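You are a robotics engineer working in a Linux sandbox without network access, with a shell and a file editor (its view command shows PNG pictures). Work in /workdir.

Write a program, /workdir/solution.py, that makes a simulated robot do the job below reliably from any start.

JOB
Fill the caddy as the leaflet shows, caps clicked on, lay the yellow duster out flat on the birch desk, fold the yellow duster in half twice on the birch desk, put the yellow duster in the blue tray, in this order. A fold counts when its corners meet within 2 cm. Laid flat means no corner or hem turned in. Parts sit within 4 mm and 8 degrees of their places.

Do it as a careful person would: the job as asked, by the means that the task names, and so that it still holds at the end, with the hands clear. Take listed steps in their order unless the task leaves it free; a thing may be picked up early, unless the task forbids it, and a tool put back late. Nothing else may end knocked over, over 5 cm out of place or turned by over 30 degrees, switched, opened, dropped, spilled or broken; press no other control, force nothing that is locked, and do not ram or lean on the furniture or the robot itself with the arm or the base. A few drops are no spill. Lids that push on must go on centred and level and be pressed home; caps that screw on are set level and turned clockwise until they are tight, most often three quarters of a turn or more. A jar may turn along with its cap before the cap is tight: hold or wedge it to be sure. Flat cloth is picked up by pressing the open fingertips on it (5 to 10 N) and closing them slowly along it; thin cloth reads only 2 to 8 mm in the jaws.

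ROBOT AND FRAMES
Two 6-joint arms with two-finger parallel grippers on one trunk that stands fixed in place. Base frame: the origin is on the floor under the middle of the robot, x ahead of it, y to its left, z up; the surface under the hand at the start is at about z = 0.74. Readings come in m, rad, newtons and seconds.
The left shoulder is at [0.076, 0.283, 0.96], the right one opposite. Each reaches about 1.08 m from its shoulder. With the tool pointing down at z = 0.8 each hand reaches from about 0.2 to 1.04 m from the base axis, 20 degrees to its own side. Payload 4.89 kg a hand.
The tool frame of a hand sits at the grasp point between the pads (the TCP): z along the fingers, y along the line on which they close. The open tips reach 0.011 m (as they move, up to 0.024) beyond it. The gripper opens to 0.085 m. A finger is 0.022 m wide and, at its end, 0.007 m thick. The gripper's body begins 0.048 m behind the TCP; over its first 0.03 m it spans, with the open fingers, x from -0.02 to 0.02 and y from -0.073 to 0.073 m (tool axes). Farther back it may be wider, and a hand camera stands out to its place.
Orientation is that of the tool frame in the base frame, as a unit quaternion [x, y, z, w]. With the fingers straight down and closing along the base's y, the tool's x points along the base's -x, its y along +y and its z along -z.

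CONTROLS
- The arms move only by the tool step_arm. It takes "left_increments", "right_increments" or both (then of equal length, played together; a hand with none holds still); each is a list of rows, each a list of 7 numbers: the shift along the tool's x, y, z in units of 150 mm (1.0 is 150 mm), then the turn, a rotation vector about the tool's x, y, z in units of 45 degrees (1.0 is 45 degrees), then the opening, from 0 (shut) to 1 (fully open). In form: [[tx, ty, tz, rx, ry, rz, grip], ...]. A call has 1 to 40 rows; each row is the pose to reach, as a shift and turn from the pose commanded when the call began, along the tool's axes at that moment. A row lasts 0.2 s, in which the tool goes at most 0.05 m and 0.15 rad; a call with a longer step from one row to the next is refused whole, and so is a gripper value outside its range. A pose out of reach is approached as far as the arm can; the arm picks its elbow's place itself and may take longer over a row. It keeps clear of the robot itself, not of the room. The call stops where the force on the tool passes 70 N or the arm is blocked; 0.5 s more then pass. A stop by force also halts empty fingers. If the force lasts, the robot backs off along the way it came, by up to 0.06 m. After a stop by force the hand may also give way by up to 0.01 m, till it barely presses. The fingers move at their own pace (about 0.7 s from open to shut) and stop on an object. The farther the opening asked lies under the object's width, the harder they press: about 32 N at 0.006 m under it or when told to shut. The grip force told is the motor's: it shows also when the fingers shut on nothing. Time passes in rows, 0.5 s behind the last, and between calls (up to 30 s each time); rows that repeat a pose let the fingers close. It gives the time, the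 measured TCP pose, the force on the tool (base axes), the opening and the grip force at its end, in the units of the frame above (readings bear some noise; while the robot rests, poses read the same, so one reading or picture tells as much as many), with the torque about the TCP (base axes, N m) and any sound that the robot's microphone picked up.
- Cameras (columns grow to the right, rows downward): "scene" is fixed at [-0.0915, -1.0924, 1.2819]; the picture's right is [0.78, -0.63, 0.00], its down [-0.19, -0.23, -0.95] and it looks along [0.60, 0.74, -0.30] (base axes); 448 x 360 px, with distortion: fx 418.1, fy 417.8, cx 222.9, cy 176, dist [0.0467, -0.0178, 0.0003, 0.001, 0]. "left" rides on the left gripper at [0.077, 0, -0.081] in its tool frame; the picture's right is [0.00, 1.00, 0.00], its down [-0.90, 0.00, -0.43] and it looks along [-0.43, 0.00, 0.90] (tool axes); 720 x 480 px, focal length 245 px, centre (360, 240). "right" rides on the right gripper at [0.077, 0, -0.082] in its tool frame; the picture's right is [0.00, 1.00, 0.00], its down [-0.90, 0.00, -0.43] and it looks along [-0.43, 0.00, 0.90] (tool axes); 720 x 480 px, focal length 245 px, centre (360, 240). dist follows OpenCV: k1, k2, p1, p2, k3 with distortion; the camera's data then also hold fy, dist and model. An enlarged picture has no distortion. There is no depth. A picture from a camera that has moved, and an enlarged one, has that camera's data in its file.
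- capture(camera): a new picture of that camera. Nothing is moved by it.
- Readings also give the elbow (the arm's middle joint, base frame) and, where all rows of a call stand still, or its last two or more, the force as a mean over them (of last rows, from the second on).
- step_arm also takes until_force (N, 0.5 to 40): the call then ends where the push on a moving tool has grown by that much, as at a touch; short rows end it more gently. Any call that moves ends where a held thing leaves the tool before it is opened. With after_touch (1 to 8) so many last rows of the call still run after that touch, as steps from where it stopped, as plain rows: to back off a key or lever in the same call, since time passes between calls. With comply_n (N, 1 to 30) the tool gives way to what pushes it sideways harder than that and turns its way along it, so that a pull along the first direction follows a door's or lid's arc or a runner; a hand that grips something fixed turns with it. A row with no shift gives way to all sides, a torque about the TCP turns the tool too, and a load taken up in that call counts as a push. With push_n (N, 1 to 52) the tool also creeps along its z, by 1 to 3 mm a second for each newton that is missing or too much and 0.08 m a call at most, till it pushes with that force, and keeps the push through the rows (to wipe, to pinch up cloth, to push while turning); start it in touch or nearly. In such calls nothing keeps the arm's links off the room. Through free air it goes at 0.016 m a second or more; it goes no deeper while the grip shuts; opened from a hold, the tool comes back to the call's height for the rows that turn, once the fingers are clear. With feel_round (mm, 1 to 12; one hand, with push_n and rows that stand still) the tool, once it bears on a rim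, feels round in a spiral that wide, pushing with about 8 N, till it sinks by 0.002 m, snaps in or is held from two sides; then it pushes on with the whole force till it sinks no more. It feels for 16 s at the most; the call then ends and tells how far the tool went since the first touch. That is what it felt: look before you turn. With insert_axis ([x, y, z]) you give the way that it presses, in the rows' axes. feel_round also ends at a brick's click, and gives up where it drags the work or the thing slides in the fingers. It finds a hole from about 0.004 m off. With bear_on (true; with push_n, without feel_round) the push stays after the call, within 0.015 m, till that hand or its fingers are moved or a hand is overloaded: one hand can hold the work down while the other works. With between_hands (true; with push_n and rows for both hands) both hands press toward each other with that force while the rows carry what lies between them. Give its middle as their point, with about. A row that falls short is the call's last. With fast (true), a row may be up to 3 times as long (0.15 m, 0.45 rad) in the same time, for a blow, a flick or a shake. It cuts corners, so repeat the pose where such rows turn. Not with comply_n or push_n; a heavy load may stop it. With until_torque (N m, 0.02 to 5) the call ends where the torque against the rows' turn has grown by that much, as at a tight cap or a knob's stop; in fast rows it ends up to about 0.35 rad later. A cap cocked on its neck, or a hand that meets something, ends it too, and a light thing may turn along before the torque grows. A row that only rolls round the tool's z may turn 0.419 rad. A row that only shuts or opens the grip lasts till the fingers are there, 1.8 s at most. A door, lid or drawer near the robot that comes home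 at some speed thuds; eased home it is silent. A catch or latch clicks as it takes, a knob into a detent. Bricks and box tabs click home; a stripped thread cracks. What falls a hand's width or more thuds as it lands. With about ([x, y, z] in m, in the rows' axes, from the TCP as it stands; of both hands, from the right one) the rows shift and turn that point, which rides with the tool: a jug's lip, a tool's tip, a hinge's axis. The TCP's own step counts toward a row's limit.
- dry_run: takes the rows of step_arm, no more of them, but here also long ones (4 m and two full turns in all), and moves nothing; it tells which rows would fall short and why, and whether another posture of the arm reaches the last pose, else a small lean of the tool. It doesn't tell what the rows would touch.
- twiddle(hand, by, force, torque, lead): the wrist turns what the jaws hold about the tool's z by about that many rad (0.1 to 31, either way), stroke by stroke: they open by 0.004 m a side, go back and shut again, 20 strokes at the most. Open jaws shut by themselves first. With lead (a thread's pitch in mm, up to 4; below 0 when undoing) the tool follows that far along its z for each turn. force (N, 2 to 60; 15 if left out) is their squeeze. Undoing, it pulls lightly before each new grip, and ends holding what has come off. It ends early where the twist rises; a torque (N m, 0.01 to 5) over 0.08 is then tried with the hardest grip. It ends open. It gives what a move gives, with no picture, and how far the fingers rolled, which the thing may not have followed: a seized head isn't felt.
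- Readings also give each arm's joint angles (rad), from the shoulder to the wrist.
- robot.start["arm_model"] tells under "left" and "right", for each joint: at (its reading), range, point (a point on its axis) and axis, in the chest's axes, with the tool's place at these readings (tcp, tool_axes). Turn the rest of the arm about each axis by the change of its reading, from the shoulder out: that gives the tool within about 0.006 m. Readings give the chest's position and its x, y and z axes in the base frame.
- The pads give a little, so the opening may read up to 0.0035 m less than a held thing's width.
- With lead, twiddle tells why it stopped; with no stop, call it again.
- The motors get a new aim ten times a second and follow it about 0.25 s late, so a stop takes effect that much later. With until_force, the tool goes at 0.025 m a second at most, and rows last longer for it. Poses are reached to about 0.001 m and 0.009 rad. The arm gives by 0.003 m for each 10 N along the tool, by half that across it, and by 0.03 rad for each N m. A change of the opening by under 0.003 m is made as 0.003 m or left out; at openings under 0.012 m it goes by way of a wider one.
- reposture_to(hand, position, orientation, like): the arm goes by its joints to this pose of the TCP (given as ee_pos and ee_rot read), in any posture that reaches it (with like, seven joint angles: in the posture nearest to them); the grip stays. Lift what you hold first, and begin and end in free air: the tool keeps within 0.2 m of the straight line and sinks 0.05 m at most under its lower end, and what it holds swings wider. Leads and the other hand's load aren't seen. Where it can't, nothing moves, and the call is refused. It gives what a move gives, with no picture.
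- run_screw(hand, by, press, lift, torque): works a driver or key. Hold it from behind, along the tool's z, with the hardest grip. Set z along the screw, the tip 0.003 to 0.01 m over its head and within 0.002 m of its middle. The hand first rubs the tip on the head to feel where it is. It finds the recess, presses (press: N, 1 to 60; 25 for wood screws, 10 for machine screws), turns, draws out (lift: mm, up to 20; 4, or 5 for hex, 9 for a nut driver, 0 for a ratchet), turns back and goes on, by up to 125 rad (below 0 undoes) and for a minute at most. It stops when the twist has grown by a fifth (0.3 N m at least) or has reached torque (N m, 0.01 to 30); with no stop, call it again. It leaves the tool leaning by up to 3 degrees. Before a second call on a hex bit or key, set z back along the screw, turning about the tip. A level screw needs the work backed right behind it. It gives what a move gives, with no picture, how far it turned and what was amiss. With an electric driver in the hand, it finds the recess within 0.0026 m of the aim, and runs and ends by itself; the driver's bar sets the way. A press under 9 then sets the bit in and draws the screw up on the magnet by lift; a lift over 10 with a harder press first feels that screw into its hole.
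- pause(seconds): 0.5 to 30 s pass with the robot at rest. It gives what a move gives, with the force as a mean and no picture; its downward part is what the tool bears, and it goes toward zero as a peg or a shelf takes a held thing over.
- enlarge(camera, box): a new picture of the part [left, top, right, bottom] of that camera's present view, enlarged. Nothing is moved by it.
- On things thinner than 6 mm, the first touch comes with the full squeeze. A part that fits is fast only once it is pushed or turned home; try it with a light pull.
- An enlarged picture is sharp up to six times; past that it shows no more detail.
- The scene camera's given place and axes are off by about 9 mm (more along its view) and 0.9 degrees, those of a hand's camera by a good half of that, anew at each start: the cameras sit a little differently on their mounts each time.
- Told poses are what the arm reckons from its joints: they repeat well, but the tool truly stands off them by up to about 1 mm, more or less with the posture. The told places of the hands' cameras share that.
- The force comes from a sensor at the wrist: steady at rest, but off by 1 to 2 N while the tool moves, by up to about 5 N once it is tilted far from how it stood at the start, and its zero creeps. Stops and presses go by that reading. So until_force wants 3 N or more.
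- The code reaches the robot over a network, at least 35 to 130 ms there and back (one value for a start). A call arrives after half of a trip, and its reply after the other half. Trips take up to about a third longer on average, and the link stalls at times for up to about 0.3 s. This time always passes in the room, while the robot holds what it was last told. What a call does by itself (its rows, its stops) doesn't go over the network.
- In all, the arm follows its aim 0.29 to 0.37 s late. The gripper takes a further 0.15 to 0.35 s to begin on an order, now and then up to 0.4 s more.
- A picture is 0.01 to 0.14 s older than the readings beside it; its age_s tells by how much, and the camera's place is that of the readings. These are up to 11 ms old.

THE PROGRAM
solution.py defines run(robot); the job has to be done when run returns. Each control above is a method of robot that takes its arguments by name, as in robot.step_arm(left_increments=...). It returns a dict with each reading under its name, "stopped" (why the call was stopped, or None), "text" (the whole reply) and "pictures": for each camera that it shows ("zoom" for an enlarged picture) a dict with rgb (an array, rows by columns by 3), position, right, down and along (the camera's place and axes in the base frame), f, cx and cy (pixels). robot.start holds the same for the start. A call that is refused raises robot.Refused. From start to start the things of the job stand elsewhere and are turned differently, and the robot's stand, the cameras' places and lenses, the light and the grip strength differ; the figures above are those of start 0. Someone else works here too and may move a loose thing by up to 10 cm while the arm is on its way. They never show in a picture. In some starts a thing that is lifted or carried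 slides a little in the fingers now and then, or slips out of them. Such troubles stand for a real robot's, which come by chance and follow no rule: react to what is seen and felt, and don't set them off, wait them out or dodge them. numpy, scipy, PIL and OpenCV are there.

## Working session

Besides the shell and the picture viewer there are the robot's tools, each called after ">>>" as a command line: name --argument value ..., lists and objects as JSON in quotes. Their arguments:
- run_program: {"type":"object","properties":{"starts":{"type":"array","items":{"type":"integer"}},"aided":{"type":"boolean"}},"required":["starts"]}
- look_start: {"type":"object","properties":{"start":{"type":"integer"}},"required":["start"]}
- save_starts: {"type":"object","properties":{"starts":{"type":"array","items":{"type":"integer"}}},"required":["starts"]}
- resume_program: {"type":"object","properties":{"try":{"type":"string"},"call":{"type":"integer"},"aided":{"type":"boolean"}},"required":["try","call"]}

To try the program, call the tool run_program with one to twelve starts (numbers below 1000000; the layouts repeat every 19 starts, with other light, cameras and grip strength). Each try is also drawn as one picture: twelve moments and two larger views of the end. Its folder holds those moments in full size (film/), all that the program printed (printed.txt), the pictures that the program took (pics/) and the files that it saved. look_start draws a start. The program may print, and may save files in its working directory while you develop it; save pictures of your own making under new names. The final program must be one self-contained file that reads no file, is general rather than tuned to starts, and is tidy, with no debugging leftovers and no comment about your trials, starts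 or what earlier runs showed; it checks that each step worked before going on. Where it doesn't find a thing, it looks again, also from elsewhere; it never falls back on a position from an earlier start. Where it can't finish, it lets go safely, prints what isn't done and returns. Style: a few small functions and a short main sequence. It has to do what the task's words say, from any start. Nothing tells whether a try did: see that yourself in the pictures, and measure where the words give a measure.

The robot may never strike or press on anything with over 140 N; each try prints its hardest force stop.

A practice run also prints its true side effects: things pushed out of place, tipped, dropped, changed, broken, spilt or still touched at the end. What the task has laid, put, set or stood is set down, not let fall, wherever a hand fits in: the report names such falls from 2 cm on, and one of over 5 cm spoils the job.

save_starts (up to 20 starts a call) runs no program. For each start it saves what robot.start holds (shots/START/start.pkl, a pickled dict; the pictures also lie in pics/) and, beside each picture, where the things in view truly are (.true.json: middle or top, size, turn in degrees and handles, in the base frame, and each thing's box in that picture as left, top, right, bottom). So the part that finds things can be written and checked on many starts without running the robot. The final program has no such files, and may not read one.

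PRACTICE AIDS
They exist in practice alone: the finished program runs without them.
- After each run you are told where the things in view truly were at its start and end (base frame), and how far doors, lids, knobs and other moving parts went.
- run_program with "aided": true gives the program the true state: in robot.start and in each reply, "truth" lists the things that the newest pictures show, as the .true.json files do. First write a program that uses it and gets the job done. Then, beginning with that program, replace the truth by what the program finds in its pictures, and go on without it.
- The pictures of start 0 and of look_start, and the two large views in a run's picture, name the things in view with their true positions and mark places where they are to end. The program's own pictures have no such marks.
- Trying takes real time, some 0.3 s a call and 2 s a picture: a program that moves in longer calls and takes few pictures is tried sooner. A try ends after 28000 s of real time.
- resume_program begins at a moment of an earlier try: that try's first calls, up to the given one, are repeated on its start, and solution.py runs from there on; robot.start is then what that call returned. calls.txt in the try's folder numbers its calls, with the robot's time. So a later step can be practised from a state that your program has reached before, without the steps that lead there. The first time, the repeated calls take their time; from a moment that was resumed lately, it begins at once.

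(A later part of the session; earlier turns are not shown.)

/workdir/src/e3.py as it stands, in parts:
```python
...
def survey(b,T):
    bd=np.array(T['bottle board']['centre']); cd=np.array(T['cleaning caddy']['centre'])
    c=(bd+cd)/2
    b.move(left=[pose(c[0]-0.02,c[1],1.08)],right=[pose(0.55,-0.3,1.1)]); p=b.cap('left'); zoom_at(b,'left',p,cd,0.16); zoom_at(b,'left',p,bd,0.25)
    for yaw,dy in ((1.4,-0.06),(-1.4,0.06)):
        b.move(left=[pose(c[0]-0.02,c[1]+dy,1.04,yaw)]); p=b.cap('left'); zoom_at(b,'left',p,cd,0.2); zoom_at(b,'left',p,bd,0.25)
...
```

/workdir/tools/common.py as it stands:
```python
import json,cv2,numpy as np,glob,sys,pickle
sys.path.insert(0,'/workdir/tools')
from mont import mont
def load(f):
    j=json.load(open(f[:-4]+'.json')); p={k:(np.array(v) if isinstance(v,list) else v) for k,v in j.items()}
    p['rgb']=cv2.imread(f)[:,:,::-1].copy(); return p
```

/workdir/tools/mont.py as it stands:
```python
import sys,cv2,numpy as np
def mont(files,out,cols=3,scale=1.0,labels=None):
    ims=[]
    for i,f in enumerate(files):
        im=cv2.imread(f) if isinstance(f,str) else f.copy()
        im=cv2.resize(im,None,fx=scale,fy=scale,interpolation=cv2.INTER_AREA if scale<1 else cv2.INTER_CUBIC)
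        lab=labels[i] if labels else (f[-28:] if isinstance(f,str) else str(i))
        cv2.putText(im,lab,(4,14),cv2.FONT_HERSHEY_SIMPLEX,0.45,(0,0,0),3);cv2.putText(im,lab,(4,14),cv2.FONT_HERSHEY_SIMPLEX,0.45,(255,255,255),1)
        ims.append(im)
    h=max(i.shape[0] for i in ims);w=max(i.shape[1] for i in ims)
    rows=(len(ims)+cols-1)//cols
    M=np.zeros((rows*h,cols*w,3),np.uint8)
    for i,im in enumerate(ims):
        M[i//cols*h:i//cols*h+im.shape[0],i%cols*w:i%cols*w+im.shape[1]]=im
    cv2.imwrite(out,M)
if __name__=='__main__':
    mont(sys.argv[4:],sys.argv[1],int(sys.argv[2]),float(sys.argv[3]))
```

View /workdir/view/m.png

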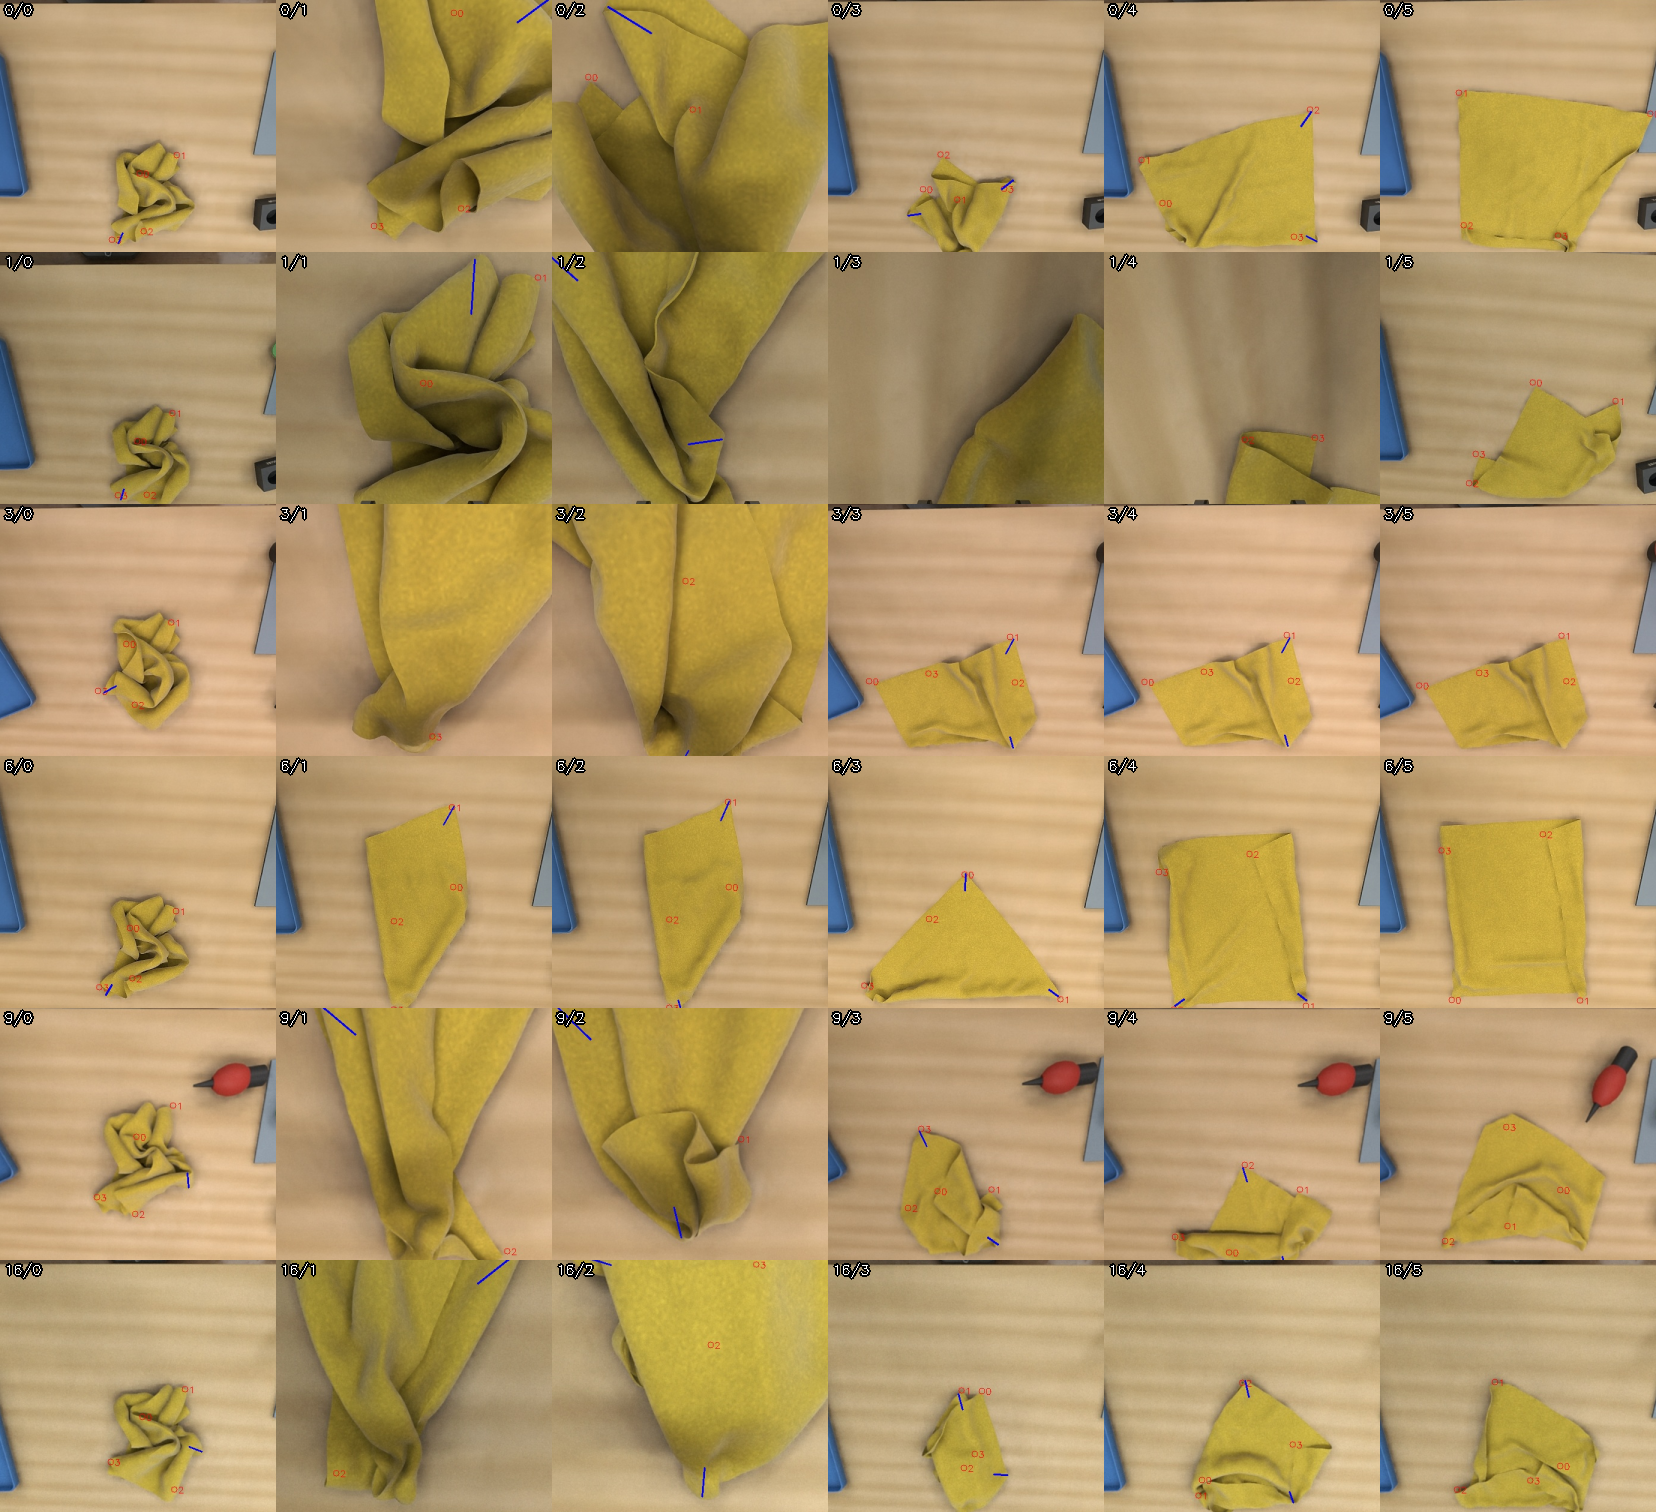

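```bash
cd /workdir
python3 - <<'E'
import pickle,json,numpy as np
st=pickle.load(open('shots/0/start.pkl','rb'))
print(json.dumps(st['arm_model']['left'],default=lambda o:o.tolist())[:1800])
print([ (j['range']) for j in st['arm_model']['right']['joints']] if 'joints' in st['arm_model']['right'] else '')
for n in ('002_left','003_zoom'): print(open(f'runs/005_start0/pics/{n}.json').read())
E
```

```text
{"at": [-0.11345, -0.10088, 0.0, 1.80484, 1.70431, 1.57341, -0.11432], "range": [[-2.96706, 2.96706], [-1.65806, 1.95477], [0.0, 0.0], [0.03491, 2.86234], [-1.15192, 4.76475], [-2.96706, 2.96706], [-3.05433, 3.05433]], "point": [[0.06, 0.42, 0.0], [0.0756, 0.2829, 0.0], [0.0756, 0.2829, 0.0], [0.0183, 0.4082, 0.4228], [0.4043, 0.4522, 0.3708], [0.4187, 0.326, 0.3708], [0.5181, 0.3376, 0.2708]], "axis": [[0.0, 0.0, -1.0], [-0.1133, 0.9936, 0.0], [0.0, 0.0, 0.0], [-0.1133, 0.9936, 0.0], [0.1133, -0.9936, 0.0], [0.9936, 0.1133, 0.0003], [0.0, -0.0026, 1.0]], "slides": [false, false, false, false, false, false, false], "tcp": [0.5181, 0.338, 0.1288], "tool_axes": [[-1.0, 0.0009, 0.0], [0.0009, 1.0, 0.0026], [0.0, 0.0026, -1.0]]}

{"position": [0.5506, 0.4747, 1.1611], "right": [-0.0001, 1.0, 0.0008], "down": [0.9043, -0.0002, 0.4269], "along": [0.4269, 0.0007, -0.9043], "f": 245.4, "cx": 360.0, "cy": 240.0, "age_s": 0.022}
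{"position": [0.5505, 0.4747, 1.161], "right": [-0.0001, 1.0, 0.0013], "down": [0.9042, -0.0004, 0.4272], "along": [0.4273, 0.0012, -0.9042], "f": 1338.7, "cx": 327.3, "cy": 226.4, "age_s": 0.045}
```

```bash
cd /workdir; cat > tools/fitcaddy.py <<'E'
import sys; sys.path.insert(0,'/workdir/tools')
from common import *
from scipy.spatial.transform import Rotation as Rot
from scipy.optimize import least_squares
from scipy import ndimage
def truth(s):
    T={}
    for c in ['left','right','scene']:
        for t in json.load(open(f'/workdir/shots/{s}/pics/000_{c}.true.json'))['things']:
            if 'centre' in t: T.setdefault(t['name'],t)
    return T
def proj(p,P,m):
    A=np.array([p['right'],p['down'],p['along']]); d=((P-p['position'])@A.T-m[:3])@Rot.from_rotvec(m[3:]).as_matrix()
    return np.array([p['cx'],p['cy']])+p['f']*d[:,:2]/d[:,2:]
def model(g):
    L,W=g[0],g[1]; P=[];T=[]
    for s in (-1,1):
        for x in np.linspace(-.95,.95,30): P.append([x*L,s*W,0]);T.append([1,0,0])
        for y in np.linspace(-.85,.85,12): P.append([s*L,y*W,0]);T.append([0,1,0])
    for k in range(4):
        for a in np.linspace(0,2*np.pi,24,endpoint=False):
            P.append([g[2+k]+g[6+k]*np.cos(a),g[6+k]*np.sin(a),0]);T.append([-np.sin(a),np.cos(a),0])
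    return np.array(P),np.array(T)
def edges(p,uv,n,reach):
    t=np.linspace(-reach,reach,41); q=uv[:,None]+n[:,None]*t[:,None]-0.5
    S=cv2.remap(p['im'],q[...,0].astype(np.float32),q[...,1].astype(np.float32),cv2.INTER_LINEAR,borderValue=(np.nan,)*3)
    G=np.linalg.norm(ndimage.gaussian_filter1d(S,max(1,1.2*20/reach),axis=1,order=1),axis=2)*20/reach
    G=np.nan_to_num(G); k=(G*np.exp(-(t/reach)**2))[:,1:-1].argmax(1)+1; i=np.arange(len(k))
    a,b,c=G[i,k-1],G[i,k],G[i,k+1]; off=np.clip(0.5*(a-c)/np.minimum(a-2*b+c,-1e-6),-1,1)
    return uv+n*(t[k]+off*reach/20)[:,None],np.clip(b/4,0,1)
G0=np.array([.098,.03,-.068,-.017,.022,.065,.0195,.015,.008,.0165])
def fit(s,free=True,G0=G0):
    T=truth(s); c=T['cleaning caddy']
    V=[load(f'/workdir/runs/005_start{s}/pics/{n}_zoom.png') for n in ('003','007','012')]
    for p in V: p['im']=cv2.GaussianBlur(p['rgb'].astype(np.float32),(0,0),1)
    def world(x):
        P,Tn=model(x[9:]); R=Rot.from_rotvec([0,0,x[8]]); return R.apply(P)+[x[6],x[7],0.774],R.apply(Tn)
    x=np.r_[np.zeros(6),c['centre'][:2],np.radians(c['yaw']),G0]; x0=x.copy()
    for reach in (0.012,0.012,0.008,0.005,0.003,0.002,0.0012,0.0012):
        P,Tn=world(x); M=[]
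        for p in V:
            uv=proj(p,P,x[:6]); d=proj(p,P+Tn*1e-4,x[:6])-uv; n=np.c_[-d[:,1],d[:,0]]; n/=np.linalg.norm(n,axis=1)[:,None]
            sc=p['f']/np.linalg.norm(P.mean(0)-p['position']); e,w=edges(p,uv,n,reach*sc); M.append((e,n,w,sc))
        def res(x):
            P,_=world(x)
            return np.concatenate([((proj(p,P,x[:6])-e)*n).sum(1)*w/sc/(reach/5) for p,(e,n,w,sc) in zip(V,M)]+[x[:3]/0.004,x[3:6]/0.008,(x[9:]-G0)/(0.003 if free and reach<0.004 else 1e-5)])
        r=least_squares(res,x,loss='cauchy',x_scale=0.001); x=r.x
    ims=[]
    for p in V:
        im=p['rgb'][:,:,::-1].copy()
        for u in proj(p,world(x)[0],x[:6]): cv2.circle(im,tuple(u.astype(int)),1,(0,255,0),-1)
        ims.append(im)
    print(s,'mount',np.round(x[:3]*1e3,1),np.round(np.degrees(x[3:6]),2),'err',np.round((x[6:8]-x0[6:8])*1e3,1),round(np.degrees(x[8]-x0[8]),1),'g',np.round(x[9:]*1e3,1),'med',round(np.median(np.abs(r.fun))*reach/5*1e3,3))
    return x,ims
if __name__=='__main__':
    ims=[]
    for s in (0,1,2,3,5,6,8,9,15,16,17,18): x,im=fit(s); ims+=im[:1]
    mont(ims,'/workdir/view/m.png',4,0.55)
E
python3 tools/fitcaddy.py
```

```text
0 mount [ 3.1 -0.6 -2.8] [ 0.1   0.17 -0.77] err [-2.9 -0.6] 0.4 g [ 99.3  29.7 -67.6 -15.6  24.4  68.3  19.9  14.9   8.1  16.9] med 0.051Traceback (most recent call last):
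  File "/workdir/tools/fitcaddy.py", line 57, in <module>
    for s in (0,1,2,3,5,6,8,9,15,16,17,18): x,im=fit(s); ims+=im[:1]
                                                 ~~~^^^
  File "/workdir/tools/fitcaddy.py", line 34, in fit
    V=[load(f'/workdir/runs/005_start{s}/pics/{n}_zoom.png') for n in ('003','007','012')]
       ~~~~^^^^^^^^^^^^^^^^^^^^^^^^^^^^^^^^^^^^^^^^^^^^^^^^^
  File "/workdir/tools/common.py", line 5, in load
    j=json.load(open(f[:-4]+'.json')); p={k:(np.array(v) if isinstance(v,list) else v) for k,v in j.items()}
                ~~~~^^^^^^^^^^^^^^^^
FileNotFoundError: [Errno 2] No such file or directory: '/workdir/runs/005_start1/pics/007_zoom.json'
```

View /workdir/view/m.png

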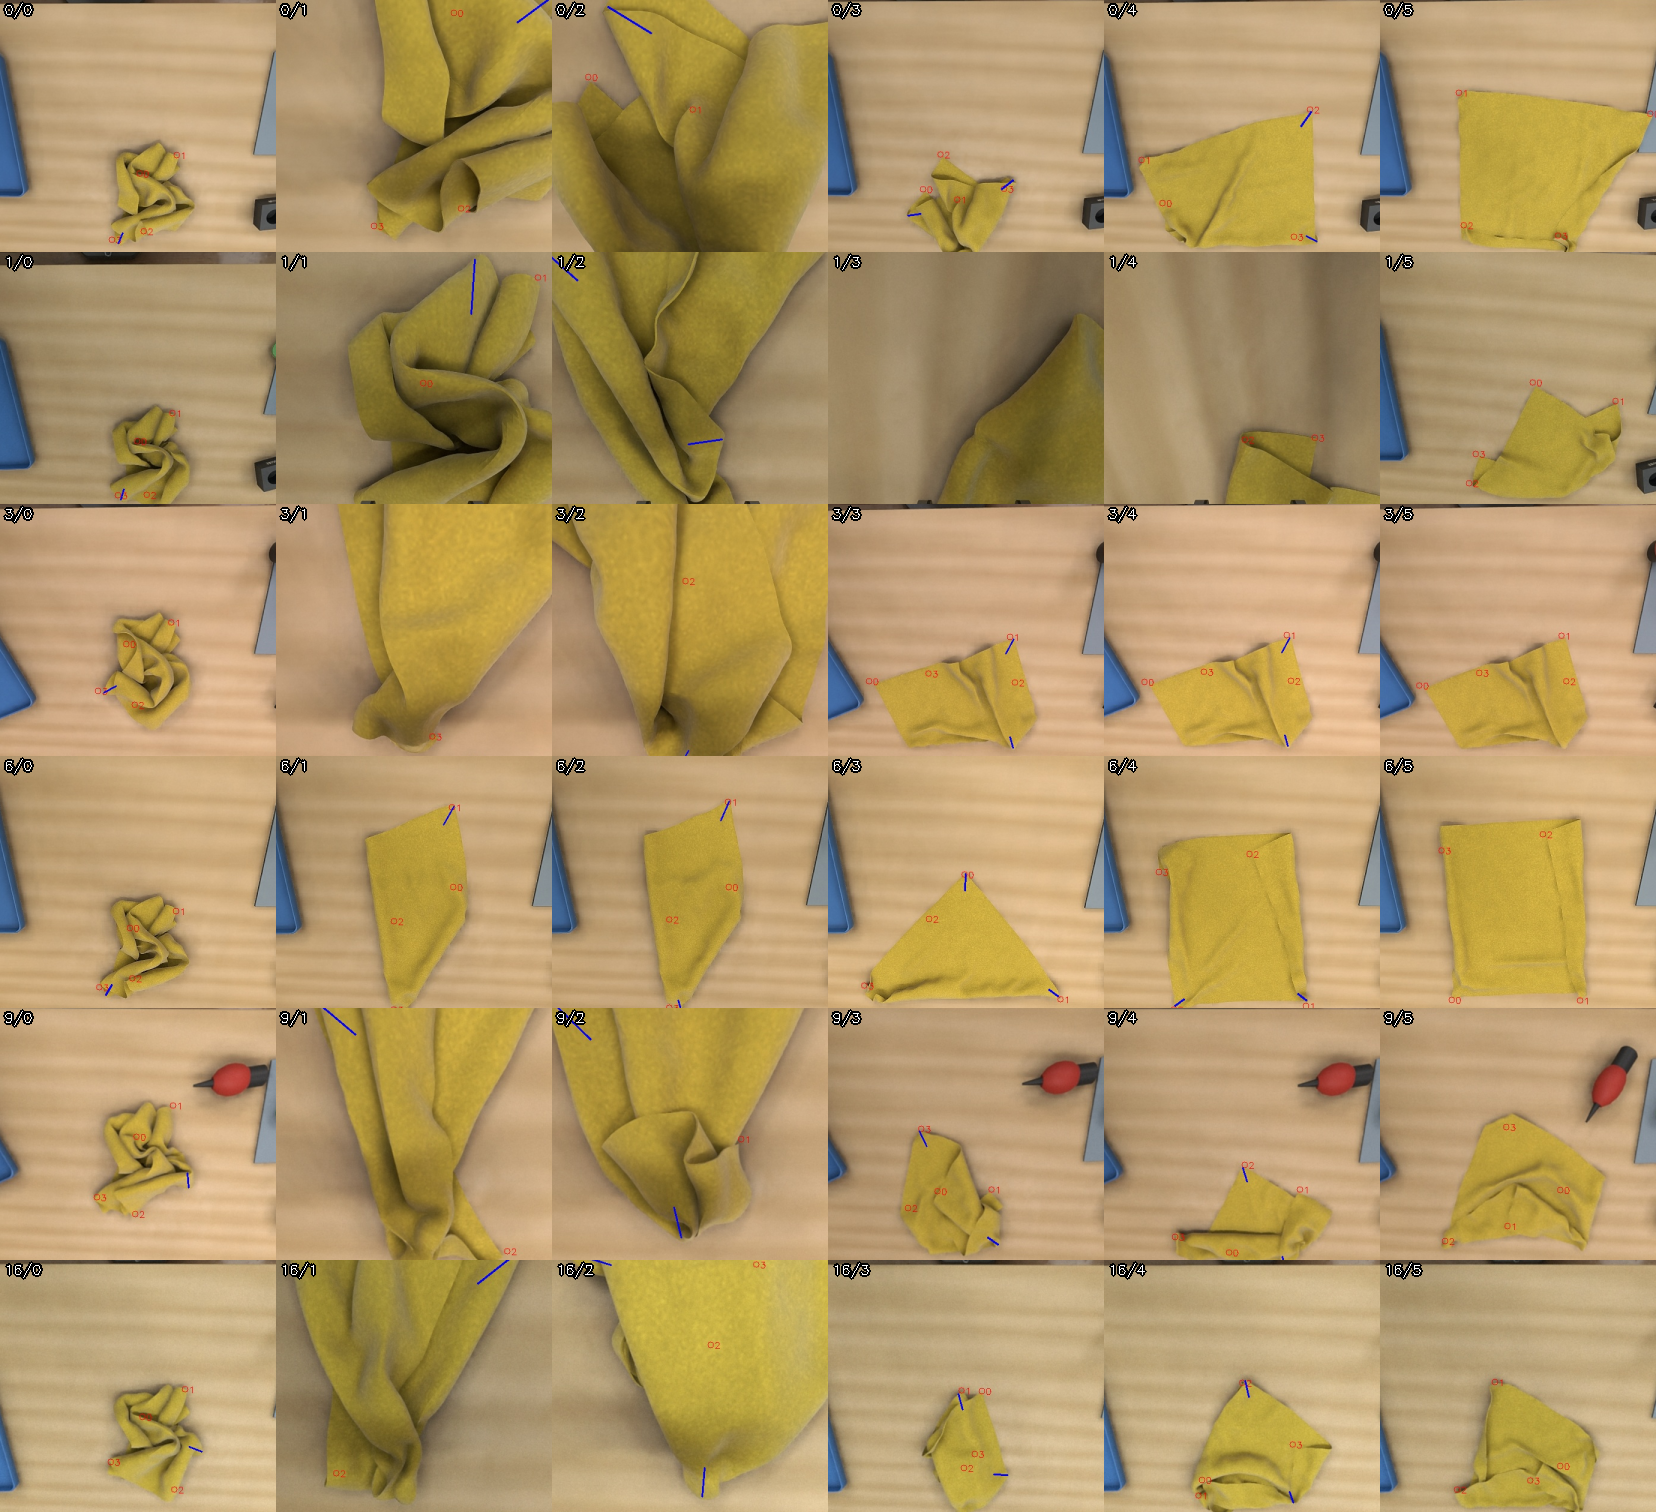

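```bash
cd /workdir; cat >> tools/common.py <<'E'
def truth(s):
    T={}
    for c in ['left','right','scene']:
        for t in json.load(open(f'/workdir/shots/{s}/pics/000_{c}.true.json'))['things']:
            if 'centre' in t: T.setdefault(t['name'],t)
    return T
def survey005(s):
    F=sorted(glob.glob(f'/workdir/runs/005_start{s}/pics/*.png')); I=[i for i,f in enumerate(F) if f.endswith('left.png') and not f.endswith('000_left.png')][:3]
    return [[load(F[i+k]) for k in range(3)] for i in I]
E
sed -i "s|V=\[load(f'/workdir/runs/005.*|V=[v[1] for v in survey005(s)]|; s|G0=np.array(.*|G0=np.array([.098,.03,-.068,-.016,.024,.068,.0198,.015,.008,.017])|" tools/fitcaddy.py; python3 tools/fitcaddy.py
```

```text
0 mount [ 2.9 -0.8 -3.1] [ 0.06  0.19 -0.73] err [-3.   1.1] 0.4 g [ 97.7  29.7 -65.9 -13.9  26.1  70.1  19.9  14.9   8.1  16.9] med 0.051
1 mount [-1.   4.4 -5.1] [-0.02  0.32 -0.04] err [1.6 0.8] 0.5 g [ 98.3  29.9 -66.3 -14.1  26.1  70.2  20.1  15.    8.2  17.1] med 0.049
2 mount [2.4 2.6 5.6] [-0.24  0.35 -0.23] err [-0.5  1.3] 0.2 g [ 98.   29.8 -66.1 -14.   26.   70.   20.   15.1   8.3  17.1] med 0.053
3 mount [7.4 2.9 2.2] [0.09 0.04 0.36] err [-1.4  1.5] -0.1 g [ 97.8  29.7 -65.9 -13.9  26.   70.   20.   15.    8.2  17. ] med 0.057
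5 mount [-0.2  3.3  3.7] [0.5  0.33 0.3 ] err [-2.3  0.4] -0.0 g [ 97.7  29.8 -65.7 -13.7  26.3  70.1  20.   15.    8.2  17. ] med 0.047
6 mount [-1.5 11.  -1.7] [ 0.09  0.54 -0.04] err [-1.2 -0.2] -0.4 g [ 97.8  29.7 -65.8 -13.9  26.   69.9  20.   15.    8.2  17. ] med 0.055
8 mount [-4.2  6.8 -5.4] [-0.27  0.38  0.4 ] err [-0.6 -0.1] -0.0 g [ 98.6  30.  -66.4 -14.1  26.2  70.5  20.1  15.1   8.3  17.2] med 0.052
9 mount [ 2.4 -2.8 -2.7] [-0.64 -0.12 -0.1 ] err [-0.3 -0. ] 0.0 g [ 97.9  29.8 -66.  -14.   26.   70.1  20.   15.    8.2  17. ] med 0.05
15 mount [ 0.2 -4.8  5.7] [-0.1  -0.21  0.08] err [-1.1  0.2] -0.1 g [ 97.9  29.9 -66.2 -14.1  25.9  70.   20.1  15.1   8.3  17.1] med 0.074
16 mount [ 5.5 -5.1 -5.1] [-0.19 -0.32  0.28] err [ 0.  -0.8] -0.3 g [ 97.3  29.6 -65.6 -13.9  25.8  69.5  19.9  14.9   8.2  16.9] med 0.061
17 mount [ -1.3  -0.1 -16.8] [-0.08  0.64 -0.2 ] err [0.1 1.8] 0.0 g [ 98.2  29.9 -66.2 -14.1  26.   70.2  20.1  15.    8.2  17. ] med 0.056
18 mount [ 2.  6. -3.] [0.36 0.26 0.39] err [ 0.1 -1.1] -0.6 g [ 98.1  29.9 -66.1 -14.   26.1  70.2  20.   15.1   8.2  17.1] med 0.061
```

```bash
cd /workdir; cat > tools/fitparts.py <<'E'
import sys; sys.path.insert(0,'/workdir/tools')
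from fitcaddy import *
import fitcaddy
G=np.array([.098,.03,-.066,-.014,.026,.070,.020,.015,.00825,.017])
M={}
for s in (0,1,2,3,5,6,8,9,15,16,17,18):
    M[s]=fit(s,False,G)[0]
pickle.dump(M,open('/workdir/tools/mounts.pkl','wb'))
# side-on unwarped views of the parts: resample picture on the plane through the axis facing the camera
def side(p,m,base,ax):
    A=np.array([p['right'],p['down'],p['along']]); e=p['position']+m[:3]@A
    s=np.cross(ax,e-base); s/=np.linalg.norm(s)
    u,h=np.meshgrid(np.arange(-.03,.03,.0002),np.arange(.125,-.01,-.0002))
    q=proj(p,base+u.reshape(-1,1)*s+h.reshape(-1,1)*ax,m).reshape(*u.shape,2)-0.5
    return cv2.remap(p['rgb'][:,:,::-1],q[...,0].astype(np.float32),q[...,1].astype(np.float32),cv2.INTER_CUBIC)
E
python3 tools/fitparts.py | cut -c1-90; python3 - <<'E'
import sys; sys.path.insert(0,'/workdir/tools')
from common import *
ims=[]
for s,k in ((2,0),(6,0),(6,1),(18,0),(5,0),(15,1),(8,1),(17,2),(9,0)):
    ims.append(survey005(s)[k][2]['rgb'][:,:,::-1].copy())
mont(ims,'/workdir/view/m.png',3,0.75)
E
```

```text
0 mount [ 3.1 -0.9 -3.3] [ 0.04  0.17 -0.7 ] err [-3.   0.9] 0.4 g [ 97.7  29.8 -66.  -14.
1 mount [-1.5  5.1 -4.1] [ 0.11  0.4  -0.08] err [1.3 0.9] 0.6 g [ 98.   29.8 -66.  -14.  
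2 mount [2.4 2.7 5.7] [-0.22  0.35 -0.22] err [-0.5  1.3] 0.2 g [ 98.   29.8 -66.  -14.   
3 mount [7.2 2.5 1.8] [0.04 0.07 0.35] err [-1.3  1.5] -0.0 g [ 98.   29.7 -66.  -14.   26
5 mount [-0.2  3.   3.2] [0.44 0.34 0.27] err [-2.1  0.3] -0.0 g [ 98.   29.8 -66.  -14.  
6 mount [-1.8 10.6 -2.4] [ 0.02  0.57 -0.03] err [-1. -0.] -0.4 g [ 98.   29.8 -66.  -14. 
8 mount [-3.4  8.2 -3.4] [-0.04  0.27  0.45] err [-1.1 -0.3] -0.1 g [ 98.   29.8 -66.  -14
9 mount [ 2.3 -2.8 -2.7] [-0.65 -0.1  -0.1 ] err [-0.3 -0. ] 0.0 g [ 98.   29.8 -66.  -14.
15 mount [ 0.6 -4.6  6. ] [-0.07 -0.28  0.11] err [-1.2 -0. ] -0.2 g [ 97.8  29.9 -66.  -1
16 mount [ 3.7 -6.3 -7.2] [-0.38 -0.04  0.16] err [ 0.4 -0.2] -0.1 g [ 98.   29.8 -66.  -1
17 mount [ -0.8   0.3 -16.2] [-0.02  0.55 -0.17] err [0.  1.7] -0.0 g [ 98.   29.9 -66.  -
18 mount [ 2.1  6.3 -2.6] [0.41 0.25 0.39] err [-0.  -1.2] -0.6 g [ 98.   29.8 -66.  -14. 
```

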